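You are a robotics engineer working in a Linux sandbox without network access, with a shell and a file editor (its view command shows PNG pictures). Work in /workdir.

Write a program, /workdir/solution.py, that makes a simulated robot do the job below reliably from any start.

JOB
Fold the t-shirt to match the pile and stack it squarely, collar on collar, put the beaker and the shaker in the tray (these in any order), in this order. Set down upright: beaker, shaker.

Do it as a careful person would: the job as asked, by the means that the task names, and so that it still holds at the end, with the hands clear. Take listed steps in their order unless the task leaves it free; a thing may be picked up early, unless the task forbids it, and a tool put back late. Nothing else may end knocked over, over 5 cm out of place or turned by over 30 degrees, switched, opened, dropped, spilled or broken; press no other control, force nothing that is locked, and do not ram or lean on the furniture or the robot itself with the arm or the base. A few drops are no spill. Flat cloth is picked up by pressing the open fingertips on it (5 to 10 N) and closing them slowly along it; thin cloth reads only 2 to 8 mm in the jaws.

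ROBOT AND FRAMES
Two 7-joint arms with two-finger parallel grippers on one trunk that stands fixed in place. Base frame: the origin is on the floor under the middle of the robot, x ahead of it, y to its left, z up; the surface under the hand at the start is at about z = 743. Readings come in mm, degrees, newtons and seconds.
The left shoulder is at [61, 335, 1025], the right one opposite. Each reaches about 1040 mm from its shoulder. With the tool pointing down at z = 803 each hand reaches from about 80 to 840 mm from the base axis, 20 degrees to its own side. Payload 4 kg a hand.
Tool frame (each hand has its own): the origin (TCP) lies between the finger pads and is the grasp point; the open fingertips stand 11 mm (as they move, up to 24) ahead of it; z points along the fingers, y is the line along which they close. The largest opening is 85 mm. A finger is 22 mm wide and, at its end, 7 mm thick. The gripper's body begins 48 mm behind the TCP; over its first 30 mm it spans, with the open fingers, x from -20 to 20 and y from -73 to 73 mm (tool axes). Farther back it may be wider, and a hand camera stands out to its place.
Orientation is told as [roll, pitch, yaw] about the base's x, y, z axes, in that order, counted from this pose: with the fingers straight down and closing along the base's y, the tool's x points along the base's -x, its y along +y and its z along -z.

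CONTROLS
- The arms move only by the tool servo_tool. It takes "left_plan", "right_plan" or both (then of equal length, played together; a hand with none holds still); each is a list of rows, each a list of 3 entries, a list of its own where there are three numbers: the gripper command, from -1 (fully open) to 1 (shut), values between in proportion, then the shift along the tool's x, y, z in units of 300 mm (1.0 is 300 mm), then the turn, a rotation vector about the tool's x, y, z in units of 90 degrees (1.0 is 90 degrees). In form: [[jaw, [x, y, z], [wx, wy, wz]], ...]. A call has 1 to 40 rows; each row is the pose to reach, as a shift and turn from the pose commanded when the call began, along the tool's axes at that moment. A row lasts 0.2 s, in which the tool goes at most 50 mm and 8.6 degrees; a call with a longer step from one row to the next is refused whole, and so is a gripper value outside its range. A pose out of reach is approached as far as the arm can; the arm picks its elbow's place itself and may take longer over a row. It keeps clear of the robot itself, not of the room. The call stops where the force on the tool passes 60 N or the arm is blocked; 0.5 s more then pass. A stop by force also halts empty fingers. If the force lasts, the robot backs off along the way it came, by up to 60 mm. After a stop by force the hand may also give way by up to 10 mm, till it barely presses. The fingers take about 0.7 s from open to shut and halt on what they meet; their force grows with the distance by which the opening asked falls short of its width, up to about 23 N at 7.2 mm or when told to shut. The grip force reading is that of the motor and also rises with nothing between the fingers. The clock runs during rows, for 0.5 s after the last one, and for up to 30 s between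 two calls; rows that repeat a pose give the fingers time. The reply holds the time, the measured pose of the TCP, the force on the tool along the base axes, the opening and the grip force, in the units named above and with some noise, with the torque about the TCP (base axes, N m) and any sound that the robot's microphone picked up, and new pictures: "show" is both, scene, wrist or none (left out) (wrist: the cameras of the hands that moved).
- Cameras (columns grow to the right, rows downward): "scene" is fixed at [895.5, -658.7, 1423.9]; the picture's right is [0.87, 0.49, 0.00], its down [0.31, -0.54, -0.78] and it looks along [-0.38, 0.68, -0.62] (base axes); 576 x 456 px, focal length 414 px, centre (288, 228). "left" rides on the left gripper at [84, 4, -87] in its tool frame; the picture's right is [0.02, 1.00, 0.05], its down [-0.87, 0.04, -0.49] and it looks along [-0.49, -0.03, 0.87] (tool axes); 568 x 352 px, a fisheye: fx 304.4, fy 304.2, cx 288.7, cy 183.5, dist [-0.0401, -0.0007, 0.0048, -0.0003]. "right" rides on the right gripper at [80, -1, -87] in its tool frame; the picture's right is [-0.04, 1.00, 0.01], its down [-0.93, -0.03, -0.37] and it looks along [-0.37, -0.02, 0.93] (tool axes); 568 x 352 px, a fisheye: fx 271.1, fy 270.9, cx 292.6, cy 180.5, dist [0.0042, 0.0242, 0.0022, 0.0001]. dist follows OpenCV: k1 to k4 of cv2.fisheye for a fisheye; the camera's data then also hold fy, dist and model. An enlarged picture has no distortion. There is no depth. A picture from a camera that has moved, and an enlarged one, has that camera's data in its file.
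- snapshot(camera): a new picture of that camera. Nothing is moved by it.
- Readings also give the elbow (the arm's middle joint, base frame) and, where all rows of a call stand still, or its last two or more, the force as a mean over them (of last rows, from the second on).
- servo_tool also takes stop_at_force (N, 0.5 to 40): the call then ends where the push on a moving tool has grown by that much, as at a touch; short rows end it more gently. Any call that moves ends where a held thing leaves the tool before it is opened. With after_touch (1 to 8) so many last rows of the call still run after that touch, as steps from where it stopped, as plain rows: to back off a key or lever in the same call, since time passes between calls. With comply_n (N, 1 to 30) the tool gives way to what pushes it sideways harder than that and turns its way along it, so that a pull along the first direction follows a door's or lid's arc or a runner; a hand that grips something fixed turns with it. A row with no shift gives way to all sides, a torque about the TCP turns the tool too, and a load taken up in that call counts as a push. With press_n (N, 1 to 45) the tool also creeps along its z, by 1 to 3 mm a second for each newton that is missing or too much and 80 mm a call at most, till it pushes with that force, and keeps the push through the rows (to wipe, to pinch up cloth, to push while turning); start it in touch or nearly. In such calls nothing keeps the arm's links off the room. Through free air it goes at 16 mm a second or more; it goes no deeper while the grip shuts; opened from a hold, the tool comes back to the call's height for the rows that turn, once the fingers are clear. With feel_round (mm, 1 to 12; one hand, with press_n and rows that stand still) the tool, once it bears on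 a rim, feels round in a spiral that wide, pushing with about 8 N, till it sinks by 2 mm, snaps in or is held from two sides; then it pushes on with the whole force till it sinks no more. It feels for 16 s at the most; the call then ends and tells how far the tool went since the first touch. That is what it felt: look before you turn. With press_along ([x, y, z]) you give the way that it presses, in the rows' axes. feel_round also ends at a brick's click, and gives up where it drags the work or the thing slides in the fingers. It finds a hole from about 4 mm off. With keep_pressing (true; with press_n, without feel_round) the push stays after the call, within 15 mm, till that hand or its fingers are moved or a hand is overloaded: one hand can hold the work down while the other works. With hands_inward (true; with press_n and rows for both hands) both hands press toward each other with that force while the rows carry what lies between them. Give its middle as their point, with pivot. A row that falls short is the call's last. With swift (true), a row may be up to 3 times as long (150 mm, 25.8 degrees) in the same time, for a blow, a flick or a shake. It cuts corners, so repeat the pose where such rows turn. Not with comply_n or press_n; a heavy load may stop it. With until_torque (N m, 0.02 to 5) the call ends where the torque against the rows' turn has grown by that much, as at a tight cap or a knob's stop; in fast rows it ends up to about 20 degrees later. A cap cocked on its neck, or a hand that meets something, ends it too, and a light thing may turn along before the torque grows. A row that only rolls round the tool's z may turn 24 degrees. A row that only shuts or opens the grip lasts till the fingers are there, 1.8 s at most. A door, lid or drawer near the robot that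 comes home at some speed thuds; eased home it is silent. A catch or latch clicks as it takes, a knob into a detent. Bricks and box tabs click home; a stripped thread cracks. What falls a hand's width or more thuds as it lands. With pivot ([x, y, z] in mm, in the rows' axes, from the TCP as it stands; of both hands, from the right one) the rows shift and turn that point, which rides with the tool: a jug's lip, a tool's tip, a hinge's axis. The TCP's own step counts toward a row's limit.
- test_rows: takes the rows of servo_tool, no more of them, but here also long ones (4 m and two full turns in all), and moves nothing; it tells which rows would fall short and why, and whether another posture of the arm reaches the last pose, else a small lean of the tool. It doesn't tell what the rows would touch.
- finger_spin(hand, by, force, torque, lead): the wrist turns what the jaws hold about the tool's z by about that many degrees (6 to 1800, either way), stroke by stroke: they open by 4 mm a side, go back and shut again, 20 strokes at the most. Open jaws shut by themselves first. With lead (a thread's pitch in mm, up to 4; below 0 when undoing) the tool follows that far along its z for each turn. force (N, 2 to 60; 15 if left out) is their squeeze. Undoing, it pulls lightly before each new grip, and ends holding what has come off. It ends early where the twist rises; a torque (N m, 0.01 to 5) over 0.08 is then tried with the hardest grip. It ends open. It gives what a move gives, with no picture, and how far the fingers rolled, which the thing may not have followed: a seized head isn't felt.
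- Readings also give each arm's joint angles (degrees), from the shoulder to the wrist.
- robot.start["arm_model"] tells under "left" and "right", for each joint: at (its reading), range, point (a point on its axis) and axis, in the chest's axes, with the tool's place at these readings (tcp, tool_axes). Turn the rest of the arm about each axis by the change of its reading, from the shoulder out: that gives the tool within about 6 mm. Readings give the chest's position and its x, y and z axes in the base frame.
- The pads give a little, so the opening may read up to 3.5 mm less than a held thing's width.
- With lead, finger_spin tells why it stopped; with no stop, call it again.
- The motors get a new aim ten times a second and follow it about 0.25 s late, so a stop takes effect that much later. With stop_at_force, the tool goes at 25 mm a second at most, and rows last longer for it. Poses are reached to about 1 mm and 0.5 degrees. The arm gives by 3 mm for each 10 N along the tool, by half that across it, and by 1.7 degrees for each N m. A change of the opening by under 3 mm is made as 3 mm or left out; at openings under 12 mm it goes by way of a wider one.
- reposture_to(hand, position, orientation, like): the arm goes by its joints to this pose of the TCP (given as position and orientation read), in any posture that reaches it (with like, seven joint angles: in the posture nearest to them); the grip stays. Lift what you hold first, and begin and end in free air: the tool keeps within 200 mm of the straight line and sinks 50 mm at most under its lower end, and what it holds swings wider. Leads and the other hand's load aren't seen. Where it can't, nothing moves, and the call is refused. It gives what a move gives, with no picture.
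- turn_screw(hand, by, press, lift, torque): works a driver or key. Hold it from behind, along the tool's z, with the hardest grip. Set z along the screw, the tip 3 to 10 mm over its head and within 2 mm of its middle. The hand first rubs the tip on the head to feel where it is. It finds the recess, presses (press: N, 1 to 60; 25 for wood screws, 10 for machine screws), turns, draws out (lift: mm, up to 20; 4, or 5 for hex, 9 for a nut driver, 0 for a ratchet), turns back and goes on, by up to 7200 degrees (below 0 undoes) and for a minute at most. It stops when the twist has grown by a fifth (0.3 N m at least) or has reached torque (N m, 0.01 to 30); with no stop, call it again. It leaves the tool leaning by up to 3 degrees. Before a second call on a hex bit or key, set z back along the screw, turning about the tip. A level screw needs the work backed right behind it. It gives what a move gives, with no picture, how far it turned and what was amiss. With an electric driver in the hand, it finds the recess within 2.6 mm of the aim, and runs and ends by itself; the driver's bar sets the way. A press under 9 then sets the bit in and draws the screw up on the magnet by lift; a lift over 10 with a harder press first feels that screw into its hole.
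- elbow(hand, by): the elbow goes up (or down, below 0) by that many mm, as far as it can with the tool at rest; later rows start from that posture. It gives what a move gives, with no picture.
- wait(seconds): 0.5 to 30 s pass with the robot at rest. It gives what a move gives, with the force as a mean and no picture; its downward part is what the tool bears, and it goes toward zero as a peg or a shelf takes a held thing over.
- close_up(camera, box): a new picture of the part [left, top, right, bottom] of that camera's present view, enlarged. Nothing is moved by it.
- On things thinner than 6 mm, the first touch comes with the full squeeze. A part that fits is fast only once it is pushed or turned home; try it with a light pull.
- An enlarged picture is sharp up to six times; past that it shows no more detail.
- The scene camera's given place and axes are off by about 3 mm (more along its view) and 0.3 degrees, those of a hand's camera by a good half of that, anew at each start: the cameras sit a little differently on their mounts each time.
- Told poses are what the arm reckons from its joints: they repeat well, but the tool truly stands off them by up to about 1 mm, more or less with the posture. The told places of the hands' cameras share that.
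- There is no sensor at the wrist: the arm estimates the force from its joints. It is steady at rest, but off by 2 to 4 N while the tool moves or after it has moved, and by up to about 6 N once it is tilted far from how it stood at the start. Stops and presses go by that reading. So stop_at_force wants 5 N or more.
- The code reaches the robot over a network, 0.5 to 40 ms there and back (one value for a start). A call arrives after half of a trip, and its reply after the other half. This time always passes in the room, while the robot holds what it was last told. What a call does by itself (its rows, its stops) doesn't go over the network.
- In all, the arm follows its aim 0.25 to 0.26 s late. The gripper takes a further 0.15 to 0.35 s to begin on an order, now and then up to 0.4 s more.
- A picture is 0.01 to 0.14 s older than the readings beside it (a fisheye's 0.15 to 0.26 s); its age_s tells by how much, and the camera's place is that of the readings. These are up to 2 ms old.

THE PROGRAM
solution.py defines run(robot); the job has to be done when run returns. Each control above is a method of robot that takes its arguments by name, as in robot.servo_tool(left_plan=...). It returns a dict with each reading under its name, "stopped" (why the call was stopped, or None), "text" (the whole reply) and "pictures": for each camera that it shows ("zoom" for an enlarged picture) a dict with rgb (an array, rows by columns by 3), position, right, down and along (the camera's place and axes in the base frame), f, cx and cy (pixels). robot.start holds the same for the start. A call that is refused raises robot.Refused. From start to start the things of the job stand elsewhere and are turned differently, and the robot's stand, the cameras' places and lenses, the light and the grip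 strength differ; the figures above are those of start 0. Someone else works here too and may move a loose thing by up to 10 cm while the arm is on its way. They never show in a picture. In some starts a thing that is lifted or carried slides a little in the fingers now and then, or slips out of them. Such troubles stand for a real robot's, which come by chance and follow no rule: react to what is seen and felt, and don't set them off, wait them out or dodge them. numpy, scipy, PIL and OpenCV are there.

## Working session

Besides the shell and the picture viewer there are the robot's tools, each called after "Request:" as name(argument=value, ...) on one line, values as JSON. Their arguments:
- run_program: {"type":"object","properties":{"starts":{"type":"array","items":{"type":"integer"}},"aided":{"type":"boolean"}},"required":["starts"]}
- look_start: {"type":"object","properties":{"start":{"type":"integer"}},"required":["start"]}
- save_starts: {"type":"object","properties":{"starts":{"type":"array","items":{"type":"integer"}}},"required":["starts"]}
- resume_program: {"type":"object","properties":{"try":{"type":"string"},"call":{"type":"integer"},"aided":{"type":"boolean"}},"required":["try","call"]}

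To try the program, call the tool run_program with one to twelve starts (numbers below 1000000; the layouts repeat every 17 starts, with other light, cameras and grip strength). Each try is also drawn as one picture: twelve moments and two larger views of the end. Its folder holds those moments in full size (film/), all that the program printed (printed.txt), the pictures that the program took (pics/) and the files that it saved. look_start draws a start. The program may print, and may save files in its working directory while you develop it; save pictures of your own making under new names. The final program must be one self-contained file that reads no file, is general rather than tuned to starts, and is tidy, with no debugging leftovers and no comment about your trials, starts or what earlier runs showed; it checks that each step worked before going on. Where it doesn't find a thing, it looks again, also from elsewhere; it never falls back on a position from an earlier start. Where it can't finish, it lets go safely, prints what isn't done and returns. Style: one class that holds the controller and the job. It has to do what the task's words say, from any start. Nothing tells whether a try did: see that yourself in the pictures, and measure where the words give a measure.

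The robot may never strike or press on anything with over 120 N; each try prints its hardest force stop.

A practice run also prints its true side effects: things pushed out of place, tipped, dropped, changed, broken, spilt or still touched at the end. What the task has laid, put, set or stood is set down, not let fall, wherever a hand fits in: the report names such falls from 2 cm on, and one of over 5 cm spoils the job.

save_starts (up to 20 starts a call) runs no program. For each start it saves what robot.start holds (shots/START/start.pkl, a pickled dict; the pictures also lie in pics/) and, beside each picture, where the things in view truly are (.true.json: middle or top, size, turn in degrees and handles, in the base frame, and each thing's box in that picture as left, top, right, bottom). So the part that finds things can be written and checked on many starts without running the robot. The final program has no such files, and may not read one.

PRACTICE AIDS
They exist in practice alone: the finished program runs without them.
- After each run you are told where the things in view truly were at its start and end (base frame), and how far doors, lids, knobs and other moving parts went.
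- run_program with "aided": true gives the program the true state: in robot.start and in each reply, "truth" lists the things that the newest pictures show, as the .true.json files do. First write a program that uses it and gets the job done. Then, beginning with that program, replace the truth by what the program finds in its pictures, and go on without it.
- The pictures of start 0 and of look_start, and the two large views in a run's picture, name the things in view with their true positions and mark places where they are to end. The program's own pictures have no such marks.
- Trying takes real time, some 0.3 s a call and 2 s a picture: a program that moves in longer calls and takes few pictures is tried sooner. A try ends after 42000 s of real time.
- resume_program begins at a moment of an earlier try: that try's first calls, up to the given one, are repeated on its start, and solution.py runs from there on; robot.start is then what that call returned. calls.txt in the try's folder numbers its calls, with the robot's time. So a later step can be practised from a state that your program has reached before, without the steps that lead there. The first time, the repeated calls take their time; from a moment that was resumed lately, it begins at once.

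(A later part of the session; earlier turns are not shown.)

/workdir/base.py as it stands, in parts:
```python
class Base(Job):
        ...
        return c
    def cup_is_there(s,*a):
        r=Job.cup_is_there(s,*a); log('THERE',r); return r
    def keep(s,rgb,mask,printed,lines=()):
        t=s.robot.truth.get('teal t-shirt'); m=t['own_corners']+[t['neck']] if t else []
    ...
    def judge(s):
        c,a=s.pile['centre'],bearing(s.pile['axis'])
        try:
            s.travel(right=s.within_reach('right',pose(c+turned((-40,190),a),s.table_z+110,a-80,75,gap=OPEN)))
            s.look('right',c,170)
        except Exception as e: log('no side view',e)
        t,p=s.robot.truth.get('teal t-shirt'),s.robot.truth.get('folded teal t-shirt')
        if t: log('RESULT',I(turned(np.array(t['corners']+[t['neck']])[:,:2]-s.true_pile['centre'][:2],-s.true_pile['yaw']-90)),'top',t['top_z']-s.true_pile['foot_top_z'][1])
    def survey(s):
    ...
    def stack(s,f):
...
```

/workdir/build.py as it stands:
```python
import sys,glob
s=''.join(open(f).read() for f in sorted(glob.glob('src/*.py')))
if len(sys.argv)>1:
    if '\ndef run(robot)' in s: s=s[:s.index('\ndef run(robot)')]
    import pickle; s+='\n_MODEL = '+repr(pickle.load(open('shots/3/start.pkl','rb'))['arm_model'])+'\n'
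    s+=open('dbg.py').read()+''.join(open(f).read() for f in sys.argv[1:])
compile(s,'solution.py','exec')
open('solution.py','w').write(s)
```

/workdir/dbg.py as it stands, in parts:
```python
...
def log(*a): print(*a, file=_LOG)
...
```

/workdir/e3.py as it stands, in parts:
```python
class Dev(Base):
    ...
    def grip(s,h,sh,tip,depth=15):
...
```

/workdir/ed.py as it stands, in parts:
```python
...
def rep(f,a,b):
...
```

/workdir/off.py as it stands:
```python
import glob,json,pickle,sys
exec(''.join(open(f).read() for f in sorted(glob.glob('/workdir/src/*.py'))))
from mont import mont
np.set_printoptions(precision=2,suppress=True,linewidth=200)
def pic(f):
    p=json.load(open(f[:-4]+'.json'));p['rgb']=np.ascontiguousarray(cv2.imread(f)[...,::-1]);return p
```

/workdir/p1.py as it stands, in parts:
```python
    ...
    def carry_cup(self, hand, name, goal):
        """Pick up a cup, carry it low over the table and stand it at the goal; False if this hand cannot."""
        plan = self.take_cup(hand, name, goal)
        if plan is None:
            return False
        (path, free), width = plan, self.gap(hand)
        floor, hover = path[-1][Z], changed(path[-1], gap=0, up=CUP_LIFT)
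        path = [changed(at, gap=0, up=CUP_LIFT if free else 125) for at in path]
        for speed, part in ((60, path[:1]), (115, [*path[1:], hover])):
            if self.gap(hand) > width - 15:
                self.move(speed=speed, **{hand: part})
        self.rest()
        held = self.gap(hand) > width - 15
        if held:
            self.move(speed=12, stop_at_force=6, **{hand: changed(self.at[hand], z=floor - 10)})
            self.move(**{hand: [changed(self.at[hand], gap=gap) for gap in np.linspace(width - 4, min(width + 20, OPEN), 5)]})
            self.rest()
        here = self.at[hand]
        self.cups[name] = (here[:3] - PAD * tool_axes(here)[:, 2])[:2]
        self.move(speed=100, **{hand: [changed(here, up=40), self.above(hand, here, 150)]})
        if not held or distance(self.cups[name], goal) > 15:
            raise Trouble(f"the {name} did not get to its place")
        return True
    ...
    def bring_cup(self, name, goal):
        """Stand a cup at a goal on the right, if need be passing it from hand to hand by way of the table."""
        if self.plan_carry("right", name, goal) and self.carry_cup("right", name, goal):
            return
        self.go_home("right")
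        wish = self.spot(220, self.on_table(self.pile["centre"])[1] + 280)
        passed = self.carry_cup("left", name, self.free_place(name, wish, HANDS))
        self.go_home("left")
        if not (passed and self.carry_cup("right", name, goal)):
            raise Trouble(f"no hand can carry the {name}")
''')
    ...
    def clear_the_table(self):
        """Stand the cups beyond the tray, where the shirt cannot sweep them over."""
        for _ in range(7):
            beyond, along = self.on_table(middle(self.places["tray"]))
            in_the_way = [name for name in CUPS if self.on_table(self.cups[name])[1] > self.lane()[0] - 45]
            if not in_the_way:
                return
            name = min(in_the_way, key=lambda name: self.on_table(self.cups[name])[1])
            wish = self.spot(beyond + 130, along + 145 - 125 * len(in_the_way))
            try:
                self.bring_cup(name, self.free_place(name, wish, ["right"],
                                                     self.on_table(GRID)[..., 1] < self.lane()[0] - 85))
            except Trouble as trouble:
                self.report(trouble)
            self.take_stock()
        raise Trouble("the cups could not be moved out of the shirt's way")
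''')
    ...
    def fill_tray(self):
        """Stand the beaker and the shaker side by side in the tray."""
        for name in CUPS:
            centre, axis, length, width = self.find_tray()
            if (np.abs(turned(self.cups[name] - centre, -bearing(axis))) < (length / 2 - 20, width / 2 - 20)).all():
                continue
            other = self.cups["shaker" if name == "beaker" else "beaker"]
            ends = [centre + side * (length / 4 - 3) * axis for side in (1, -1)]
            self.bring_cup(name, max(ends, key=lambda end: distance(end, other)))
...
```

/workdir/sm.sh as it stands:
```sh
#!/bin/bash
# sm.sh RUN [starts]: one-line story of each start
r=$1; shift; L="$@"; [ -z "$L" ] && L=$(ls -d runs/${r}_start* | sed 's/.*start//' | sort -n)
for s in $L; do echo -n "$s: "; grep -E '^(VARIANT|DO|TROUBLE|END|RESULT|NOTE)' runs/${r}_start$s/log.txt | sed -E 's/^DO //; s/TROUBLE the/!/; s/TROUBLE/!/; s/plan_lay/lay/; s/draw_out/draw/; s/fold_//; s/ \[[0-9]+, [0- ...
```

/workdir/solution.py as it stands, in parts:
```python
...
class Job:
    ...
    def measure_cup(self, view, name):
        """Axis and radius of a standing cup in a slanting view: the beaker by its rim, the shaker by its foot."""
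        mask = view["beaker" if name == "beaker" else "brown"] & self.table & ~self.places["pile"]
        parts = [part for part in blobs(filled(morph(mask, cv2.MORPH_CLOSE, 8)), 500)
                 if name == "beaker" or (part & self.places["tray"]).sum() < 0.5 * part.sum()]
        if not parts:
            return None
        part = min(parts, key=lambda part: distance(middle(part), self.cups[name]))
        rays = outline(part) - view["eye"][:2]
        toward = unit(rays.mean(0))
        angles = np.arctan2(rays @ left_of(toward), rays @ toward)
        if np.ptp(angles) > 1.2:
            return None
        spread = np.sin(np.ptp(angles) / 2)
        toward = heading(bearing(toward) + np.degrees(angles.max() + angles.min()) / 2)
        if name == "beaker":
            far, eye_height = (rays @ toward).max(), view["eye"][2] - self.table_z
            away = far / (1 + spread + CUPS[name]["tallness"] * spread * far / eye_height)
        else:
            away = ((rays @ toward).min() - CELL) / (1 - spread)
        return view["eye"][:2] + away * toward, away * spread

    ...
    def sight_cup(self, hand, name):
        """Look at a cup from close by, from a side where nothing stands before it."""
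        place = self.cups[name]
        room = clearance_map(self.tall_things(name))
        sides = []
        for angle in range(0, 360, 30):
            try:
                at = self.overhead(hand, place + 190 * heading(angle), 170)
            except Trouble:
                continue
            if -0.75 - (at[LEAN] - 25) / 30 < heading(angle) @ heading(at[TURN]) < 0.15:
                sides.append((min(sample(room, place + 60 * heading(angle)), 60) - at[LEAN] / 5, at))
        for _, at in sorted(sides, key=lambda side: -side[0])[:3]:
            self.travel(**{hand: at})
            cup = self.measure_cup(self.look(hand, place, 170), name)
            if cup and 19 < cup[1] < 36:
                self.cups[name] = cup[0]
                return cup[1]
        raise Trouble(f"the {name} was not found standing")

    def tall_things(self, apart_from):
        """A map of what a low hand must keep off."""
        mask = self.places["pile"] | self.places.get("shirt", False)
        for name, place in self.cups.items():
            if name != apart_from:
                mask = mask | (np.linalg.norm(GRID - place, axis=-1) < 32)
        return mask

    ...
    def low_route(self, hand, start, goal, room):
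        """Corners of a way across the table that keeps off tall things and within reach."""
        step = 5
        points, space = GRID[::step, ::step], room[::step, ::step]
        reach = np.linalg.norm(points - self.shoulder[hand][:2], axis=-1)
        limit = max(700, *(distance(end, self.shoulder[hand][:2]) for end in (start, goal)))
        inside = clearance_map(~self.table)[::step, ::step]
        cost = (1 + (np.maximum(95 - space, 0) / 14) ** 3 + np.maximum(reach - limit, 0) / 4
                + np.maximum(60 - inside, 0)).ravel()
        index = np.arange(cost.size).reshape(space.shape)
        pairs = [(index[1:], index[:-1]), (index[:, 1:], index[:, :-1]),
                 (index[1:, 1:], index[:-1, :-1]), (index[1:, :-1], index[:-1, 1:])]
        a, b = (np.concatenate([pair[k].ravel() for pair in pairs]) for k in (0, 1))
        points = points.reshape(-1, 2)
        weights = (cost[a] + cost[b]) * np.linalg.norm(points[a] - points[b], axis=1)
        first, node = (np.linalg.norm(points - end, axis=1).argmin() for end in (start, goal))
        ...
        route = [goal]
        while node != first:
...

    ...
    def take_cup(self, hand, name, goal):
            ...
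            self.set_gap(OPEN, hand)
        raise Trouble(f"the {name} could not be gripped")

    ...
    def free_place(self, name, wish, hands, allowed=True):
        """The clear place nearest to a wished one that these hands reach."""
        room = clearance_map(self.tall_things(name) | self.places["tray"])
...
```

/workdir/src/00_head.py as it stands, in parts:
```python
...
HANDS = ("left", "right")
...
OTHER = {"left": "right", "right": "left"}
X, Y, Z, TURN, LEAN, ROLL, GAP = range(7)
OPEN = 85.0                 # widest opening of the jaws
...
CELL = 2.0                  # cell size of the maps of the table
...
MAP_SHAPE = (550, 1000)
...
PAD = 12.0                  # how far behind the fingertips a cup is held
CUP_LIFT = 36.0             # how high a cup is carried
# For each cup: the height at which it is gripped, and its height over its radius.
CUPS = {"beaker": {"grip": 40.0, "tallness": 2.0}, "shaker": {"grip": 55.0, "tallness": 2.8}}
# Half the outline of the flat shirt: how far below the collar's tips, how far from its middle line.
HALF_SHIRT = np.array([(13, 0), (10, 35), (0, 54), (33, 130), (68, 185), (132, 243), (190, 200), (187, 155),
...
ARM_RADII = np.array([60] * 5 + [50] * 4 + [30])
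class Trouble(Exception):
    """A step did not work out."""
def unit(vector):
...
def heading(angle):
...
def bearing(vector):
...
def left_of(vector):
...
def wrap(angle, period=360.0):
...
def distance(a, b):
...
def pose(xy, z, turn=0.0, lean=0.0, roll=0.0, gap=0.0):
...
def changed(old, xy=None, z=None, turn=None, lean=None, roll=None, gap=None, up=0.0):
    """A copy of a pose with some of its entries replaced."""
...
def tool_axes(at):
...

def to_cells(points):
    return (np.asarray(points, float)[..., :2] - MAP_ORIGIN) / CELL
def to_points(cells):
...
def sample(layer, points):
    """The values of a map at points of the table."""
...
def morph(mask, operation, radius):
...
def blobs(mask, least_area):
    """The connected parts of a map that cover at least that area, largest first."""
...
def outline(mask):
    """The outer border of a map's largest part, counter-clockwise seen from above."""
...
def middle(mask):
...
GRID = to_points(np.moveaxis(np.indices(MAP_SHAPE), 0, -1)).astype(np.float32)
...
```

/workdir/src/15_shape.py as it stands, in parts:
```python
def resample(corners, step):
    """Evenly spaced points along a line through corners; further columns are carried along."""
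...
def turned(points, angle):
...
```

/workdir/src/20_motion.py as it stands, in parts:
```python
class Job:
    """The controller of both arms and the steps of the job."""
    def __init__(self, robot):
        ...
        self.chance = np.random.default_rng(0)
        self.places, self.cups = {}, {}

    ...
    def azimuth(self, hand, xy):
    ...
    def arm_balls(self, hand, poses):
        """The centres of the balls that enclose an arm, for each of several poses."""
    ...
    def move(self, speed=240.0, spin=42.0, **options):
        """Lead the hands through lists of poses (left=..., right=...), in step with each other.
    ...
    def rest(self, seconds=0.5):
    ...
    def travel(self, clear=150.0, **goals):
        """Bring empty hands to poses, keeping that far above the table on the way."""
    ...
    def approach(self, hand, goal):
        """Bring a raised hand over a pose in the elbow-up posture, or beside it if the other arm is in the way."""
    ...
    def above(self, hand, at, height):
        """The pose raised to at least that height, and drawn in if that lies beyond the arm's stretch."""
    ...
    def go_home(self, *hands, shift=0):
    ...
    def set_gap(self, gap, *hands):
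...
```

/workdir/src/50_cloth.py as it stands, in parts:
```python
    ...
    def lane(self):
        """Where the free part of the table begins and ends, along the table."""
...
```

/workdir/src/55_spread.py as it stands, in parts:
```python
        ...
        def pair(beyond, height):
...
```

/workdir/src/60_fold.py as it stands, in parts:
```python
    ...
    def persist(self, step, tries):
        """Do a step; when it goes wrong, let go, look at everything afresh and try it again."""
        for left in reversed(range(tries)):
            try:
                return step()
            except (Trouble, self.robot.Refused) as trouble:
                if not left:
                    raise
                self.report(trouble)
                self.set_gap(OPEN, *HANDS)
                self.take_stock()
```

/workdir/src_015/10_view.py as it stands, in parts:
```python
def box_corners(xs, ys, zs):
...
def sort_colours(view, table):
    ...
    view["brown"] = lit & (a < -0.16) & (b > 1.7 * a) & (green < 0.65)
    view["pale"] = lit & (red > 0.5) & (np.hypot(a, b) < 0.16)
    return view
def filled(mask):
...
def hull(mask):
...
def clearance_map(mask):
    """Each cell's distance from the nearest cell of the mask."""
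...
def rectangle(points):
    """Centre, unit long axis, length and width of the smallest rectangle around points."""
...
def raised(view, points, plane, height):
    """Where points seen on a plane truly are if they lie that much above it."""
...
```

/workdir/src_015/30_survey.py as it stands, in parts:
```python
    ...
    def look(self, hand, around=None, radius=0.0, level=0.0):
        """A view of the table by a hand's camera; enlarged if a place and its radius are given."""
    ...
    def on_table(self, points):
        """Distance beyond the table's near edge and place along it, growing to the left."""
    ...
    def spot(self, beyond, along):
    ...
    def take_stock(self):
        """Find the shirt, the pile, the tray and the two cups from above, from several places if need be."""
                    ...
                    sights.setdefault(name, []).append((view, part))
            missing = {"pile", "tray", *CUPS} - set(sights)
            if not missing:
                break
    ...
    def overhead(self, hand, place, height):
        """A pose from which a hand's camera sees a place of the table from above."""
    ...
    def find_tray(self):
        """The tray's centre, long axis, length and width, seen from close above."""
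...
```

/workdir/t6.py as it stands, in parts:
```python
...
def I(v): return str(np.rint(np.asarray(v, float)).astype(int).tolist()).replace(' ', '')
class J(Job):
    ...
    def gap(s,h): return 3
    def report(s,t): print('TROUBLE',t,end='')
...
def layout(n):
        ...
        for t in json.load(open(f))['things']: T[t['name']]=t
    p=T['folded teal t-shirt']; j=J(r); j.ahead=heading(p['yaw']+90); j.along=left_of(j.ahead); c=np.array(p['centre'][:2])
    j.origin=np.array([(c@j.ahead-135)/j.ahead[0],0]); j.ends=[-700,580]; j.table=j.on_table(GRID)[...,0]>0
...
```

```bash
cd /workdir && cat > src/40_cups.py <<'E'
    # ------------------------------------------------------------------ beaker and shaker

    def cup_height(self, name):
        return CUPS[name] * self.radii[name]

    def measure_cup(self, view, name):
        """Axis and radius of a standing cup in a slanting view: the beaker by its rim, the shaker by its foot."""
        mask = view["beaker" if name == "beaker" else "brown"] & self.table & ~self.places["pile"]
        parts = [part for part in blobs(filled(morph(mask, cv2.MORPH_CLOSE, 8)), 500)
                 if name == "beaker" or (part & self.places["tray"]).sum() < 0.5 * part.sum()]
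        if not parts:
            return None
        part = min(parts, key=lambda part: distance(middle(part), self.cups[name]))
        rays = outline(part) - view["eye"][:2]
        toward = unit(rays.mean(0))
        angles = np.arctan2(rays @ left_of(toward), rays @ toward)
        if np.ptp(angles) > 1.2:
            return None
        spread = np.sin(np.ptp(angles) / 2)
        toward = heading(bearing(toward) + np.degrees(angles.max() + angles.min()) / 2)
        if name == "beaker":
            far, eye_height = (rays @ toward).max(), view["eye"][2] - self.table_z
            away = far / (1 + spread + CUPS[name] * spread * far / eye_height)
            return view["eye"][:2] + away * toward, away * spread
        away = ((rays @ toward).min() - CELL) / (1 - spread)
        return view["eye"][:2] + away * toward, away * spread + 0.75 * CELL

    def cup_top(self, hand, name):
        """Where the round top of a standing cup shows under the hand, near its known place; or None."""
        view = self.look(hand, self.cups[name], 120)
        eye = view["eye"]
        scale = 1 / (1 - self.cup_height(name) / (eye[2] - self.table_z))
        expected = eye[:2] + scale * (self.cups[name] - eye[:2])
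        slopes = np.stack(np.gradient(np.log(cv2.GaussianBlur(view["rgb"], (0, 0), 0.8)), axis=(0, 1)), -1)
        spokes = np.array([heading(angle) for angle in range(0, 360, 10)])
        shifts = np.mgrid[-50:51:2, -50:51:2].reshape(2, -1).T
        fits = []
        for size in scale * self.radii[name] * np.arange(0.85, 1.15, 0.03):
            edges = np.abs((sample(slopes, expected + shifts[:, None] + size * spokes) * spokes[:, None]).sum(-1))
            scores = np.minimum(edges.max(-1) / 0.06, 1).mean(1)
            fits.append((scores.max(), scores.argmax()))
        score, best = max(fits)
        return self.cups[name] + shifts[best] / scale if score > 0.55 else None

    def sight_cup(self, hand, name):
        """Measure a cup from close by, from a side where nothing stands before it, or else from above."""
        place = self.cups[name]
        room = clearance_map(self.tall_things(name))
        sides = []
        for angle in range(0, 360, 30):
            try:
                at = self.overhead(hand, place + 190 * heading(angle), 170)
            except Trouble:
                continue
            if -0.75 - (at[LEAN] - 25) / 30 < heading(angle) @ heading(at[TURN]) < 0.15:
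                sides.append((min(sample(room, place + 60 * heading(angle)), 60) - at[LEAN] / 5, at))
        for _, at in sorted(sides, key=lambda side: -side[0])[:3]:
            self.travel(**{hand: at})
            cup = self.measure_cup(self.look(hand, place, 170), name)
            if cup and 20 < cup[1] < 36:
                self.cups[name], self.radii[name] = cup
                return
        self.find_cup_top(hand, name)

    def find_cup_top(self, hand, name):
        self.travel(**{hand: self.overhead(hand, self.cups[name], 170)})
        place = self.cup_top(hand, name)
        if place is None:
            raise Trouble(f"the {name} was not found standing")
        self.cups[name] = place

    def see_lying(self, hand, name):
        """The bearing from foot to top of a cup that lies on its side; None if it does not.

        The beaker's top is the end with the sharp corners, the shaker's the one with the shiny cap.
        """
        radius = self.radii[name]
        for _ in range(2):
            self.travel(**{hand: self.overhead(hand, self.cups[name], 200)})
            view = self.look(hand, self.cups[name], 130, radius)
            mask = morph(view[name] & self.table, cv2.MORPH_CLOSE, 8)
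            parts = blobs(morph(mask, cv2.MORPH_OPEN, 10), 2 * radius ** 2)
            if not parts:
                return None
            body = hull(mask & morph(parts[0], cv2.MORPH_DILATE, 6))
            self.cups[name] = middle(body)
        border, angles = outline(body) - self.cups[name], np.arange(0, 360, 3)
        corners = [(border @ heading(angles + offset)).max(0) for offset in (45, -45, 135, -135)]
        if name == "beaker":
            return angles[np.argmax(corners[0] + corners[1] - 0.5 * (border @ heading(angles)).max(0))]

        def streaks(angle):
            band = np.dstack(np.mgrid[5:12:2, -0.8 * radius:0.8 * radius:2]) + [(border @ heading(angle)).max(), 0]
            return np.ptp(sample(view["rgb"][..., 1], self.cups[name] + turned(band, angle)).mean(0))

        return max(bearing(rectangle(border)[1]) + np.arange(0, 360, 90), key=streaks)

    def tall_things(self, apart_from):
        """A map of what a low hand must keep off."""
        mask = self.places["pile"] | self.places.get("shirt", False)
        for name, place in self.cups.items():
            if name != apart_from:
                mask = mask | (np.linalg.norm(GRID - place, axis=-1) < 32)
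        return mask

    def cup_holds(self, hand, point, rotations, room):
        """Poses with a point between the pads, one for each rotation of the hand, and their merits."""
        poses = np.zeros((len(rotations), 7))
        poses[:, TURN:GAP], poses[:, GAP] = rotations.as_euler("ZYX", degrees=True) * [1, -1, 1], OPEN
        off_line = wrap(poses[:, TURN] - self.azimuth(hand, point))
        poses[:, TURN], axes = self.azimuth(hand, point) + off_line, tool_axes(poses)
        poses[:, :3] = point + PAD * axes[..., 2]
        fingers = point + box_corners((-14, 14), (-68, -45, 45, 68), (0,)) @ axes.transpose(0, 2, 1)
        balls, ease = self.arm_balls(hand, poses), self.ease(hand, poses)
        heights = balls[..., 2] - ARM_RADII - self.table_z
        space = np.c_[sample(room, fingers), np.maximum(sample(room, balls) - ARM_RADII + 25, heights - 60)].min(1)
        merits = (np.minimum(space, 35) + np.minimum(ease, 8) - np.abs(off_line) / 15
                  - np.abs(poses[:, LEAN]) / 4 - np.abs(poses[:, ROLL]))
        return poses, np.where((ease > 0) & (space > 4) & (heights.min(1) > 4) & (poses[:, LEAN] > -42), merits, -np.inf)

    def low_route(self, hand, start, goal, room):
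        """Corners of a way across the table that keeps off tall things and within reach."""
        step = 5
        points, space = GRID[::step, ::step], room[::step, ::step]
        reach = np.linalg.norm(points - self.shoulder[hand][:2], axis=-1)
        limit = max(700, *(distance(end, self.shoulder[hand][:2]) for end in (start, goal)))
        inside = clearance_map(~self.table)[::step, ::step]
        cost = (1 + (np.maximum(95 - space, 0) / 14) ** 3 + np.maximum(reach - limit, 0) / 4
                + np.maximum(60 - inside, 0)).ravel()
        index = np.arange(cost.size).reshape(space.shape)
        pairs = [(index[1:], index[:-1]), (index[:, 1:], index[:, :-1]),
                 (index[1:, 1:], index[:-1, :-1]), (index[1:, :-1], index[:-1, 1:])]
        a, b = (np.concatenate([pair[k].ravel() for pair in pairs]) for k in (0, 1))
        points = points.reshape(-1, 2)
        weights = (cost[a] + cost[b]) * np.linalg.norm(points[a] - points[b], axis=1)
        first, node = (np.linalg.norm(points - end, axis=1).argmin() for end in (start, goal))
        _, before = dijkstra(coo_matrix((weights, (a, b)), (cost.size,) * 2), directed=False,
                             indices=first, return_predecessors=True)
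        route = [goal]
        while node != first:
            node = before[node]
            route.append(points[node])
        return cv2.approxPolyDP(np.float32([start, *route[::-1]]), 10, False)[:, 0]

    def plan_carry(self, hand, name, goal, holds=UPRIGHT_HOLDS, changes=SPINS, heights=None):
        """Poses that take a cup low over the table to a goal and whether that way is free; None if this hand cannot.

        The hand begins in one of the rotations given as holds, and undergoes one of the changes on its
        way. The heights are those of the gripped point at the start and at the goal.
        """
        room = clearance_map(self.tall_things(name))
        route = self.low_route(hand, self.cups[name], goal, np.minimum(room, clearance_map(self.places["tray"]) + 45))
        route = np.vstack([resample(route, 22), goal])
        heights = heights or [GRIP_SHARE * self.cup_height(name)] * 2
        route = np.c_[route, self.table_z + np.linspace(*heights, len(route))]
        shares = np.clip(np.linspace(-0.3, 1.3, len(route)), 0, 1)[:, None]
        (firsts, merits), best, best_merit = self.cup_holds(hand, route[0], holds, room), None, -np.inf
        for index in np.flatnonzero(np.isfinite(merits)):
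            lasts, gains = self.cup_holds(hand, route[-1], changes * holds[index], room)
            for end in np.argsort(-gains)[:3]:
                path = firsts[index] + shares * (lasts[end] - firsts[index])
                path[:, :3] = route + PAD * tool_axes(path)[..., 2]
                if merits[index] + gains[end] > best_merit and self.ease(hand, path).min() > -2:
                    best, best_merit = (path, sample(room, route).min() > 30), merits[index] + gains[end]
        return best

    def grip_cup(self, hand, name, grip):
        """Come down on a cup from above it and close the fingers; tells whether they hold it."""
        self.move(speed=25, stop_at_force=9, **{hand: grip})
        if self.at[hand][Z] > grip[Z] + 10:
            return False
        self.move(**{hand: [changed(self.at[hand], gap=gap) for gap in np.linspace(OPEN, 2 * self.radii[name] - 12, 7)]})
        self.set_gap(0, hand)
        if self.gap(hand) < 35:
            self.set_gap(OPEN, hand)
        return self.holds(hand)

    def put_cup(self, hand, name, path, free):
        """Carry the gripped cup along a path, lower it till it touches and let go."""
        width, floor, hover = self.gap(hand), path[-1][Z], changed(path[-1], gap=0, up=CUP_LIFT)
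        lifted = [changed(at, gap=0, up=CUP_LIFT if free else 125) for at in path]
        for speed, part in ((60, lifted[:1]), (100, [*lifted[1:], hover])):
            if self.gap(hand) > width - 15:
                self.move(speed=speed, **{hand: part})
        self.rest()
        held, arrived = self.gap(hand) > width - 15, self.arrived(hand, hover)
        self.cups[name] = (self.at[hand][:3] - PAD * tool_axes(self.at[hand])[:, 2])[:2]
        if held and sample(self.places["tray"], path[[0, -1]]).tolist() == [False, True] and not self.tray_below(hand):
            self.put_cup(hand, name, path[::-1], free)
            raise Trouble("the tray has been moved")
        if held:
            self.move(speed=12, stop_at_force=6, **{hand: changed(self.at[hand], z=floor - 12)})
            self.move(**{hand: [changed(self.at[hand], gap=gap) for gap in np.linspace(width - 4, min(width + 20, OPEN), 5)]})
            self.rest()
        self.move(speed=100, **{hand: [changed(self.at[hand], up=50), self.above(hand, self.at[hand], 150)]})
        if not (held and arrived):
            raise Trouble(f"the {name} did not get to its place")

    def tray_below(self, hand):
        """Whether the tray still shows where it was seen, around the cups that hide parts of it."""
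        view = self.look(hand, middle(self.places["tray"]), 130)
        inside = morph(self.places["tray"], cv2.MORPH_ERODE, 8) & view["seen"]
        for name, height in product(CUPS, range(0, 130, 20)):
            inside &= np.linalg.norm(raised(view, GRID, self.table_z, height) - self.cups[name], axis=-1) > 36
        return (inside & view["pale"]).sum() <= 0.1 * inside.sum()

    def carry_cup(self, hand, name, goal):
        """Pick up a standing cup and stand it at the goal; False if this hand cannot."""
        for attempt in range(4):
            before = self.cups[name]
            self.sight_cup(hand, name)
            plan = self.plan_carry(hand, name, goal)
            if plan is None:
                return False
            self.travel(**{hand: self.above(hand, plan[0][0], 105)})
            top = self.cup_top(hand, name)
            if top is None or distance(top, self.cups[name]) > 10:
                if attempt == 0 or distance(before, self.cups[name]) > 8:
                    continue
            if self.grip_cup(hand, name, plan[0][0]):
                self.put_cup(hand, name, *plan)
                return True
        raise Trouble(f"the {name} could not be gripped")

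    def plan_righting(self, name, top):
        """A hand and its carry that stand a lying cup up, or else lay it where that can be done."""
        radius = self.radii[name]
        upright = SPINS * Rotation.from_rotvec([*(88 * heading(top - 90)), 0], degrees=True)
        for (stand, askew), hand in product(((True, [0]), (False, [0]), (False, [-25, 25])), HANDS):
            goal = self.free_place(name, self.cups[name], [hand], reach=600)
            angles = product(top + np.add.outer([0, 180], askew).ravel(), range(-20, 21, 10), range(-55, 36, 15))
            holds = Rotation.from_euler("ZXY", list(angles), degrees=True)
            if stand:
                plan = self.plan_carry(hand, name, goal, holds, upright, (radius, self.cup_height(name) / 2))
            else:
                across = spins(self.azimuth(hand, goal) - top + np.array([90, -90]))
                plan = self.plan_carry(hand, name, goal, holds, across, (radius, radius))
            if plan:
                return hand, plan
        raise Trouble(f"the {name} lies where no hand can stand it up")

    def stand_up(self, name):
        """If a cup lies on its side, stand it up again."""
        for _ in range(6):
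            hand = min(HANDS, key=lambda hand: distance(self.cups[name], self.shoulder[hand][:2]))
            self.go_home(OTHER[hand])
            top = self.see_lying(hand, name)
            if top is None:
                return
            hand, (path, free) = self.plan_righting(name, top)
            self.go_home(OTHER[hand])
            self.approach(hand, path[0])
            self.travel(**{hand: self.above(hand, path[0], 85)})
            if self.grip_cup(hand, name, path[0]):
                self.put_cup(hand, name, path, free)
        raise Trouble(f"the {name} would not stand")

    def free_place(self, name, wish, hands, reach=830, allowed=True):
        """The clear place nearest to a wished one that these hands reach."""
        room = clearance_map(self.tall_things(name) | self.places["tray"])
        cost = np.linalg.norm(GRID - wish, axis=-1) + 6 * np.maximum(90 - room, 0)
        for hand in hands:
            cost += 4 * np.maximum(np.linalg.norm(GRID - self.shoulder[hand][:2], axis=-1) - reach, 0)
        cost[~(allowed & (clearance_map(~self.table) > 75) & (room > 50))] = np.inf
        return to_points(np.unravel_index(cost.argmin(), MAP_SHAPE))

    def bring_cup(self, name, goal):
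        """Stand a cup at a goal on the right, if need be passing it from hand to hand by way of the table."""
        self.go_home("left")
        if self.plan_carry("right", name, goal) and self.carry_cup("right", name, goal):
            return
        self.go_home("right")
        wish = self.spot(220, self.on_table(self.pile["centre"])[1] + 280)
        passed = self.carry_cup("left", name, self.free_place(name, wish, HANDS))
        self.go_home("left")
        if not (passed and self.carry_cup("right", name, goal)):
            raise Trouble(f"no hand can carry the {name}")

    def clear_the_table(self):
        """Stand the cups beyond the tray, where the shirt cannot sweep them over."""
        for _ in range(7):
            beyond, along = self.on_table(middle(self.places["tray"]))
            in_the_way = [name for name in CUPS if self.on_table(self.cups[name])[1] > self.lane()[0] - 45]
            if not in_the_way:
                return
            name = min(in_the_way, key=lambda name: self.on_table(self.cups[name])[1])
            wish = self.spot(beyond + 130, along + 145 - 125 * len(in_the_way))
            aside = self.on_table(GRID)[..., 1] < self.lane()[0] - 85
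            self.bring_cup(name, self.free_place(name, wish, ["right"], allowed=aside))
            self.take_stock()
        raise Trouble("the cups could not be moved out of the shirt's way")

    def fill_tray(self):
        """Stand the beaker and the shaker side by side in the tray."""
        for _ in range(5):
            centre, axis, length, width = self.find_tray()
            outside = [name for name in CUPS if (np.abs(turned(self.cups[name] - centre, -bearing(axis)))
                                                 > np.array([length, width]) / 2 - self.radii[name] + 3).any()]
            if not outside:
                return
            name = min(outside, key=lambda name: distance(self.cups[name], centre))
            other = self.cups["shaker" if name == "beaker" else "beaker"]
            ends = [centre + side * (length / 4 - 3) * axis for side in (1, -1)]
            self.bring_cup(name, max(ends, key=lambda end: distance(end, other)))
            self.stand_up(name)
            self.find_cup_top("right", name)
        raise Trouble("the cups would not stand in the tray")

E
cat > p4.py <<'E'
from ed import *
rep('00','''CUP_LIFT = 36.0             # how high a cup is carried
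# For each cup: the height at which it is gripped, and its height over its radius.
CUPS = {"beaker": {"grip": 40.0, "tallness": 2.0}, "shaker": {"grip": 55.0, "tallness": 2.8}}
''','''GRIP_SHARE = 0.76           # at what share of its height a cup is held
CUP_LIFT = 40.0             # how high a cup is carried: over the tray's rim, and so that it would fall clear of the fingers
CUPS = {"beaker": 2.0, "shaker": 2.9}  # each cup's height over its radius
''')
rep('00','''def to_cells(''','''def spins(angles):
    return Rotation.from_rotvec(np.outer(angles, [0, 0, 1]), degrees=True)


SPINS = spins(range(0, 360, 10))
UPRIGHT_HOLDS = Rotation.from_euler("ZY", list(product(range(0, 360, 10), range(0, -46, -15))), degrees=True)


def to_cells(''')
rep('10','''    view["pale"]''','''    view["shaker"] = view["brown"] & (a < -0.36)
    view["pale"]''')
rep('20','self.places, self.cups = {}, {}','self.places, self.cups, self.radii = {}, {}, dict.fromkeys(CUPS, 27.0)')
rep('30','''            missing = {"pile", "tray", *CUPS} - set(sights)
''','''            by_the_tray = {name for name, place in self.cups.items()
                           if sample(clearance_map(self.places["tray"]), place) < 60}
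            missing = {"pile", "tray", *CUPS} - set(sights) - by_the_tray
''')
rep('base.py','''    def cup_is_there(s,*a):
        r=Job.cup_is_there(s,*a); log('THERE',r); return r
''','''    def cup_top(s,h,name):
        r=Job.cup_top(s,h,name); t=s.robot.truth.get(name); log('TOP',s.robot.n,name,r is not None and t and I(r-t['centre'][:2]),t and t['tilt']); return r
    def see_lying(s,h,name):
        r=Job.see_lying(s,h,name); t=s.robot.truth.get(name); log('LYING',s.robot.n,name,r and round(r),t and (I(s.cups[name]-t['centre'][:2]),t['tilt'],t['yaw'],I(t['centre']))); return r
    def tray_below(s,h):
        r=Job.tray_below(s,h); log('TRAY',s.robot.n,r); return r
''')
rep('base.py',"            s.look('right',c,170)\n","            s.look('right',c,170); s.move(right=changed(s.at['right'],up=100)); s.approach('right',pose(c,0,gap=OPEN))\n")
rep('60','''        for left in reversed(range(tries)):
            try:
                return step()
            except (Trouble, self.robot.Refused) as trouble:
                if not left:
                    raise
                self.report(trouble)
                self.set_gap(OPEN, *HANDS)
                self.take_stock()''','''        for attempt in range(tries):
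            try:
                if attempt:
                    self.set_gap(OPEN, *HANDS)
                    self.take_stock()
                    for name in CUPS:
                        self.stand_up(name)
                step()
                return True
            except (Trouble, self.robot.Refused) as trouble:
                self.report(trouble)
        return False
''')
E
python p4.py; cat > e7.py <<'E'
class Dev(Base):
    def main(s):
        s.survey()
        p=s.robot.truth['folded teal t-shirt']; rng=np.random.default_rng(int(abs(p['centre'][0]*1000+p['centre'][1])))
        def tip():
            for name in CUPS:
                hand=min(HANDS,key=lambda h:distance(s.cups[name],s.shoulder[h][:2])); s.go_home(OTHER[hand]); s.sight_cup(hand,name)
                goal=s.free_place(name,s.spot(rng.uniform(150,450),rng.uniform(-100,200)),[hand],reach=760)
                holds=Rotation.from_euler('ZY',list(product(range(0,360,10),[35,-55])),degrees=True)
                for k in rng.permutation(72):
                    h=holds[[k]]; turn=10*(k//2); ch=SPINS*Rotation.from_rotvec([*((90 if k%2 else -90)*heading(turn+90)),0],degrees=True)
                    if not np.isfinite(s.cup_holds(hand,np.r_[s.cups[name],s.table_z+32],h,clearance_map(s.tall_things(name)))[1][0]): continue
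                    plan=s.plan_carry(hand,name,goal,h,ch[rng.permutation(36)[:8]],(32,s.radii[name]))
                    if plan: break
                else: log('NOTE no tip',name); continue
                s.approach(hand,plan[0][0]); s.travel(**{hand:s.above(hand,plan[0][0],105)})
                if s.grip_cup(hand,name,plan[0][0]): s.put_cup(hand,name,*plan); log('NOTE tipped',name,s.robot.n)
        s.persist(tip,1)
        def up():
            s.take_stock()
            for n in CUPS: s.stand_up(n)
        log('NOTE up',s.persist(up,2),s.robot.n)
        log('NOTE clear',s.persist(s.clear_the_table,3),s.robot.n)
        log('NOTE tray',s.persist(s.fill_tray,3),s.robot.n); s.go_home(*HANDS)
E
cat > t9.py <<'E'
from t6 import *
j=layout(3); j.places['tray']=(np.abs(GRID-[661,-432])<[45,80]).all(-1); j.cups=dict(beaker=np.array([641.,331]),shaker=np.array([621.,55]))
t=time.time(); p=j.plan_carry('right','shaker',np.array([800.,-500])); print(I(p[0][[0,-1]]),p[1],time.time()-t)
for c in ((621,55),(780,0),(850,-300),(900,-500),(450,100)):
  j.cups['shaker']=np.array(c,float); print(c)
  for top in (0,60,90,150,200):
    t=time.time()
    try: h,(P,f)=j.plan_righting('shaker',top); print('  ',top,h,I(P[0,3:6]),I(P[-1,:6]),f,round(time.time()-t,1))
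    except Trouble as e: print('  ',top,e)
E
python t9.py 2>&1 | head -50; python build.py base.py e7.py
```

```text
[[624,57,791,30,15,0,85],[803,-501,791,-10,15,0,85]] True 0.10970020294189453
(621, 55)
   0 left [-4,-20,-11] [608,70,778,31,68,-1] True 0.1
   60 left [60,-35,0] [601,55,775,-70,53,0] True 0.1
   90 left [-90,55,0] [598,71,772,-90,-33,0] True 0.1
   150 left [143,-34,-12] [601,55,775,-70,53,-1] True 0.1
   200 left [20,55,0] [598,71,772,-90,-33,0] True 0.1
(780, 0)
   0 left [0,25,0] [610,91,759,66,25,0] True 0.2
   60 left [53,-19,-21] [617,93,778,42,68,-2] True 0.1
   90 left [83,-34,-12] [617,89,775,20,53,-1] True 0.1
   150 left [-30,55,0] [603,82,772,40,-33,0] True 0.1
   200 left [20,55,0] [603,82,772,40,-33,0] True 0.1
(850, -300)
   0 right [0,25,0] [657,-269,759,-84,25,0] True 0.2
   60 right [60,40,0] [657,-272,761,-84,40,0] True 0.2
   90 right [83,-19,-21] [663,-273,778,-48,68,-2] True 0.1
   150 right [-30,55,0] [654,-270,772,70,-33,0] True 0.1
   200 right [20,55,0] [654,-270,772,70,-33,0] True 0.1
(900, -500)
   0 right [0,40,0] [655,-256,761,96,40,0] True 0.2
   60 right [35,55,0] [659,-255,763,71,55,0] True 0.3
   90 right [-73,39,13] [661,-270,761,-67,39,13] True 0.3
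   150 right [-30,55,0] [655,-270,772,80,-33,0] True 0.1
   200 right [20,55,0] [654,-270,772,70,-33,0] True 0.1
(450, 100)
   0 left [0,-35,0] [447,91,775,-110,53,0] True 0.1
   60 left [-120,55,0] [444,103,772,-30,-33,0] True 0.1
   90 left [90,-35,0] [447,91,775,-110,53,0] True 0.1
   150 left [-206,-20,11] [456,110,778,59,68,1] True 0.1
   200 left [-160,-35,0] [447,91,775,-110,53,0] True 0.1
```

Request:
run_program(starts=[0,1,2,5,7,9,10,12], aided=true)

```text
start 0: the program ran to its end; ended at 615 s after 366 calls; force stops 0; side effects: none; picture: runs/016_start0/film.png
truly, at the start (base frame, mm): teal t-shirt middle [475.0, 452.0, 776.0], its own corners (two of the hem, then the upper outer ends) [[474.0, 404.0, 744.0], [449.0, 466.0, 744.0], [413.0, 526.0, 744.0], [535.0, 402.0, 744.0]], the middle of its top edge [453.0, 483.0, 795.0], 18% lying open; beaker middle [627.0, 324.0, 773.0], turned -146.0 degrees; tray top [701.0, -247.0, 748.0], turned -99.0 degrees; shaker middle [686.0, 497.0, 779.0], turned -111.0 degrees; folded teal t-shirt middle [482.0, -285.0, 774.0], turned -84.0 degrees; folded teal t-shirt middle [494.0, -278.0, 753.0], turned -87.0 degrees
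truly, at the end (base frame, mm): teal t-shirt middle [475.0, 452.0, 776.0], its own corners (two of the hem, then the upper outer ends) [[474.0, 404.0, 744.0], [449.0, 466.0, 744.0], [413.0, 526.0, 744.0], [535.0, 402.0, 744.0]], the middle of its top edge [453.0, 483.0, 795.0], 18% lying open; beaker middle [836.0, -346.0, 773.0], turned 129.0 degrees; tray top [701.0, -247.0, 748.0], turned -99.0 degrees; shaker middle [865.0, -221.0, 779.0], turned 157.0 degrees

start 1: the program ran to its end; ended at 555 s after 298 calls; force stops 0; side effects: none; picture: runs/016_start1/film.png
truly, at the start (base frame, mm): teal t-shirt middle [473.0, 432.0, 777.0], its own corners (two of the hem, then the upper outer ends) [[442.0, 395.0, 745.0], [461.0, 459.0, 745.0], [468.0, 529.0, 745.0], [489.0, 356.0, 744.0]], the middle of its top edge [474.0, 470.0, 795.0], 18% lying open; beaker middle [609.0, 349.0, 771.0], turned 33.0 degrees; tray top [759.0, -273.0, 748.0], turned -65.0 degrees; shaker middle [740.0, 248.0, 782.0], turned 101.0 degrees; folded teal t-shirt middle [545.0, -305.0, 774.0], turned -81.0 degrees; folded teal t-shirt middle [554.0, -299.0, 753.0], turned -84.0 degrees
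truly, at the end (base frame, mm): teal t-shirt middle [473.0, 432.0, 777.0], its own corners (two of the hem, then the upper outer ends) [[442.0, 395.0, 745.0], [461.0, 459.0, 745.0], [468.0, 529.0, 745.0], [489.0, 356.0, 744.0]], the middle of its top edge [474.0, 470.0, 795.0], 18% lying open; beaker middle [885.0, -403.0, 771.0], turned -121.0 degrees; tray top [759.0, -273.0, 748.0], turned -65.0 degrees; shaker middle [902.0, -220.0, 782.0], turned 13.0 degrees

start 2: the program ran to its end; ended at 505 s after 285 calls; force stops 0; side effects: none; picture: runs/016_start2/film.png
truly, at the start (base frame, mm): teal t-shirt middle [582.0, 338.0, 764.0], its own corners (two of the hem, then the upper outer ends) [[553.0, 299.0, 732.0], [569.0, 363.0, 732.0], [574.0, 433.0, 732.0], [602.0, 262.0, 732.0]], the middle of its top edge [582.0, 376.0, 783.0], 19% lying open; beaker middle [707.0, 174.0, 760.0], turned 42.0 degrees; tray top [606.0, -423.0, 736.0], turned -102.0 degrees; shaker middle [795.0, 263.0, 771.0], turned 44.0 degrees; folded teal t-shirt middle [424.0, -380.0, 762.0], turned -99.0 degrees; folded teal t-shirt middle [437.0, -377.0, 741.0], turned -102.0 degrees
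truly, at the end (base frame, mm): teal t-shirt middle [582.0, 338.0, 764.0], its own corners (two of the hem, then the upper outer ends) [[553.0, 299.0, 732.0], [569.0, 363.0, 732.0], [574.0, 433.0, 732.0], [602.0, 262.0, 732.0]], the middle of its top edge [582.0, 376.0, 783.0], 19% lying open; beaker middle [597.0, -465.0, 765.0], turned -93.0 degrees; tray top [606.0, -423.0, 736.0], turned -102.0 degrees; shaker middle [614.0, -389.0, 776.0], turned -17.0 degrees

start 5: the program ran to its end; ended at 412 s after 235 calls; force stops 0; side effects: none; picture: runs/016_start5/film.png
truly, at the start (base frame, mm): teal t-shirt middle [579.0, 180.0, 778.0], its own corners (two of the hem, then the upper outer ends) [[563.0, 134.0, 746.0], [558.0, 201.0, 746.0], [541.0, 269.0, 746.0], [621.0, 114.0, 745.0]], the middle of its top edge [567.0, 216.0, 796.0], 18% lying open; beaker middle [752.0, 394.0, 770.0], turned 89.0 degrees; tray top [766.0, -434.0, 749.0], turned -96.0 degrees; shaker middle [701.0, 236.0, 780.0], turned 171.0 degrees; folded teal t-shirt middle [569.0, -484.0, 775.0], turned -90.0 degrees; folded teal t-shirt middle [579.0, -481.0, 754.0], turned -93.0 degrees; tray middle [766.0, -434.0, 752.0], turned -96.0 degrees
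truly, at the end (base frame, mm): teal t-shirt middle [579.0, 180.0, 778.0], its own corners (two of the hem, then the upper outer ends) [[563.0, 134.0, 746.0], [558.0, 201.0, 746.0], [541.0, 269.0, 746.0], [621.0, 114.0, 745.0]], the middle of its top edge [567.0, 216.0, 796.0], 18% lying open; beaker middle [921.0, -427.0, 770.0], turned 15.0 degrees; tray top [766.0, -434.0, 749.0], turned -96.0 degrees; shaker middle [838.0, -610.0, 780.0], turned 91.0 degrees

start 7: the program ran to its end; ended at 591 s after 331 calls; force stops 0; side effects: none; picture: runs/016_start7/film.png
truly, at the start (base frame, mm): teal t-shirt middle [377.0, 420.0, 778.0], its own corners (two of the hem, then the upper outer ends) [[368.0, 372.0, 746.0], [354.0, 437.0, 746.0], [329.0, 503.0, 746.0], [428.0, 360.0, 746.0]], the middle of its top edge [361.0, 454.0, 797.0], 19% lying open; beaker middle [536.0, 270.0, 775.0], turned 18.0 degrees; tray top [665.0, -284.0, 750.0], turned -75.0 degrees; shaker middle [641.0, 426.0, 781.0], turned 69.0 degrees; folded teal t-shirt middle [477.0, -355.0, 776.0], turned -78.0 degrees; folded teal t-shirt middle [488.0, -346.0, 755.0], turned -81.0 degrees
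truly, at the end (base frame, mm): teal t-shirt middle [377.0, 420.0, 778.0], its own corners (two of the hem, then the upper outer ends) [[368.0, 372.0, 746.0], [354.0, 437.0, 746.0], [329.0, 503.0, 746.0], [428.0, 360.0, 746.0]], the middle of its top edge [361.0, 454.0, 797.0], 19% lying open; beaker middle [676.0, -316.0, 780.0], turned 12.0 degrees; tray top [668.0, -283.0, 750.0], turned -76.0 degrees; shaker middle [658.0, -247.0, 786.0], turned -180.0 degrees

start 9: the program ran to its end; ended at 711 s after 407 calls; force stops 0; side effects: none; picture: runs/016_start9/film.png
truly, at the start (base frame, mm): teal t-shirt middle [448.0, 167.0, 764.0], its own corners (two of the hem, then the upper outer ends) [[442.0, 119.0, 733.0], [424.0, 183.0, 732.0], [394.0, 247.0, 733.0], [502.0, 111.0, 732.0]], the middle of its top edge [429.0, 200.0, 783.0], 18% lying open; beaker middle [526.0, 297.0, 757.0], turned 75.0 degrees; tray top [774.0, -459.0, 736.0], turned -75.0 degrees; shaker middle [607.0, 30.0, 768.0], turned 117.0 degrees; folded teal t-shirt middle [572.0, -479.0, 762.0], turned -78.0 degrees; folded teal t-shirt middle [582.0, -474.0, 741.0], turned -80.0 degrees
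truly, at the end (base frame, mm): teal t-shirt middle [448.0, 167.0, 764.0], its own corners (two of the hem, then the upper outer ends) [[442.0, 119.0, 733.0], [424.0, 183.0, 732.0], [394.0, 247.0, 733.0], [502.0, 111.0, 732.0]], the middle of its top edge [429.0, 200.0, 783.0], 18% lying open; beaker middle [927.0, -280.0, 757.0], turned 24.0 degrees; tray top [774.0, -459.0, 736.0], turned -75.0 degrees; shaker middle [783.0, -496.0, 773.0], turned -125.0 degrees

start 10: the program ran to its end; ended at 522 s after 298 calls; force stops 0; side effects: none; picture: runs/016_start10/film.png
truly, at the start (base frame, mm): teal t-shirt middle [489.0, 294.0, 769.0], its own corners (two of the hem, then the upper outer ends) [[472.0, 248.0, 737.0], [469.0, 314.0, 737.0], [454.0, 383.0, 738.0], [529.0, 227.0, 737.0]], the middle of its top edge [478.0, 330.0, 788.0], 18% lying open; beaker middle [685.0, 161.0, 762.0], turned 124.0 degrees; tray top [736.0, -396.0, 741.0], turned -92.0 degrees; shaker middle [556.0, 420.0, 775.0], turned -83.0 degrees; folded teal t-shirt middle [545.0, -409.0, 767.0], turned -83.0 degrees; folded teal t-shirt middle [556.0, -402.0, 746.0], turned -86.0 degrees; tray middle [736.0, -396.0, 744.0], turned -92.0 degrees
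truly, at the end (base frame, mm): teal t-shirt middle [489.0, 294.0, 769.0], its own corners (two of the hem, then the upper outer ends) [[472.0, 248.0, 737.0], [469.0, 314.0, 737.0], [454.0, 383.0, 738.0], [529.0, 227.0, 737.0]], the middle of its top edge [478.0, 330.0, 788.0], 18% lying open; beaker middle [737.0, -434.0, 767.0], turned 85.0 degrees; tray top [736.0, -396.0, 741.0], turned -92.0 degrees; shaker middle [739.0, -360.0, 780.0], turned 94.0 degrees

start 12: the program ran to its end; ended at 505 s after 286 calls; force stops 0; side effects: none; picture: runs/016_start12/film.png
truly, at the start (base frame, mm): teal t-shirt middle [475.0, 448.0, 777.0], its own corners (two of the hem, then the upper outer ends) [[461.0, 401.0, 745.0], [454.0, 468.0, 745.0], [434.0, 535.0, 745.0], [520.0, 384.0, 744.0]], the middle of its top edge [462.0, 484.0, 795.0], 18% lying open; beaker middle [566.0, 268.0, 770.0], turned -37.0 degrees; tray top [763.0, -264.0, 748.0], turned -95.0 degrees; shaker middle [656.0, 459.0, 783.0], turned 65.0 degrees; folded teal t-shirt middle [535.0, -189.0, 775.0], turned -76.0 degrees; folded teal t-shirt middle [545.0, -182.0, 753.0], turned -79.0 degrees; tray middle [763.0, -264.0, 751.0], turned -95.0 degrees
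truly, at the end (base frame, mm): teal t-shirt middle [475.0, 448.0, 777.0], its own corners (two of the hem, then the upper outer ends) [[461.0, 401.0, 745.0], [454.0, 468.0, 745.0], [434.0, 535.0, 745.0], [520.0, 384.0, 744.0]], the middle of its top edge [462.0, 484.0, 795.0], 18% lying open; beaker middle [863.0, -116.0, 770.0], turned -97.0 degrees; tray top [763.0, -264.0, 748.0], turned -95.0 degrees; shaker middle [762.0, -300.0, 788.0], turned 27.0 degrees
```

```bash
cd /workdir && W=40 ./sm.sh 016; for s in 0 1 2 5 7 9 10 12; do echo -n "$s: "; grep -E "^(LYING|TRAY)|held thing left" runs/016_start$s/log.txt | grep -vE "None \('[^']*', 0," | sed -E "s/^#([0-9]+).*held thing.*/SLIP\1/; s/LYING //; s/, '\[[^]]*\]'\)//; s/[(' ]+/ /g" | tr '\n' ';'; echo; done
```

```text
0: NOTE tipped beaker 39;NOTE tipped shaker 56;NOTE up True 91;! shaker could not be gripped;NOTE clear True 272;fill_tray 272;! shaker did not get to its place;fill_tray 303;! tray has been moved;fill_tray 340;! tray has been moved;NOTE tray False 364;END w457;
1: NOTE tipped beaker 40;NOTE tipped shaker 57;! beaker did not get to its place;NOTE up True 153;NOTE clear True 199;fill_tray 199;! tray has been moved;fill_tray 236;! tray has been moved;fill_tray 273;! tray has been moved;NOTE tray False 297;END w409;
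2: NOTE tipped beaker 39;NOTE no tip shaker;NOTE up True 120;! right hand does not get to its place;NOTE clear True 224;fill_tray 224;NOTE tray True 284;END w364;
5: NOTE no tip beaker;NOTE no tip shaker;NOTE up True 43;NOTE clear True 135;fill_tray 135;! tray has been moved;fill_tray 173;! tray has been moved;fill_tray 210;! tray has been moved;NOTE tray False 234;END w317;
7: NOTE tipped beaker 39;NOTE tipped shaker 56;NOTE up True 110;NOTE clear True 157;fill_tray 157;! tray has been moved;fill_tray 194;! shaker did not get to its place;fill_tray 271;NOTE tray True 329;END w431;
9: NOTE tipped beaker 41;! shaker did not get to its place;NOTE up True 150;! shaker did not get to its place;NOTE clear True 269;fill_tray 269;! tray has been moved;fill_tray 306;! tray has been moved;fill_tray 354;! tray has been moved;NOTE tray False 406;END w544;
10: NOTE tipped beaker 40;NOTE tipped shaker 58;NOTE up True 111;NOTE clear True 163;fill_tray 163;! shaker did not get to its place;fill_tray 237;NOTE tray True 296;END w390;
12: NOTE tipped beaker 40;NOTE tipped shaker 57;NOTE up True 113;NOTE clear True 159;fill_tray 159;! tray has been moved;fill_tray 224;! tray has been moved;fill_tray 261;! tray has been moved;NOTE tray False 285;END w391;
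0: 69 beaker 129 [1,2] , 86, -141.0;91 shaker None [2,-2] , 89, 51.0;168 shaker None [2,-3] , 89, 51.0;225 shaker 140 [6,-3] , 89, 51.0;SLIP286;TRAY 320 False;TRAY 357 False;
1: 69 beaker 75 [0,0] , 86, 81.0;89 beaker 150 [-4,2] , 86, 60.0;123 shaker 180 [5,1] , 89, -84.0;TRAY 216 False;TRAY 253 False;TRAY 290 False;
2: 55 beaker 324 [-1,0] , 86, 134.0;77 beaker 270 [-1,-1] , 86, 85.0;98 beaker 288 [0,-1] , 86, -140.0;TRAY 241 True;TRAY 269 True;
5: TRAY 152 False;TRAY 190 False;TRAY 227 False;
7: 68 beaker 210 [-3,-1] , 86, -31.0;92 shaker 241 [1,6] , 89, -23.0;TRAY 174 False;SLIP209;227 shaker 102 [2,-6] , 89, -169.0;252 shaker 74 [-2,-6] , 89, 163.0;TRAY 288 True;
9: SLIP53;67 beaker 90 [0,3] , 86, -28.0;93 shaker 205 [5,4] , 89, -72.0;SLIP101;120 shaker 143 [7,-1] , 89, -133.0;SLIP163;182 shaker 351 [-8,3] , 89, -98.0;206 shaker 276 [-1,8] , 89, -173.0;TRAY 286 False;TRAY 334 False;TRAY 371 True;TRAY 399 False;
10: 69 beaker 201 [0,-2] , 86, -70.0;94 shaker 160 [8,-2] , 89, -111.0;SLIP178;196 shaker 343 [-6,0] , 89, -108.0;220 shaker 279 [-1,6] , 89, -171.0;TRAY 254 True;TRAY 282 True;
12: 69 beaker 207 [3,-1] , 86, 179.0;94 shaker 201 [3,2] , 89, -71.0;TRAY 176 True;TRAY 204 False;TRAY 241 False;TRAY 278 False;
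```

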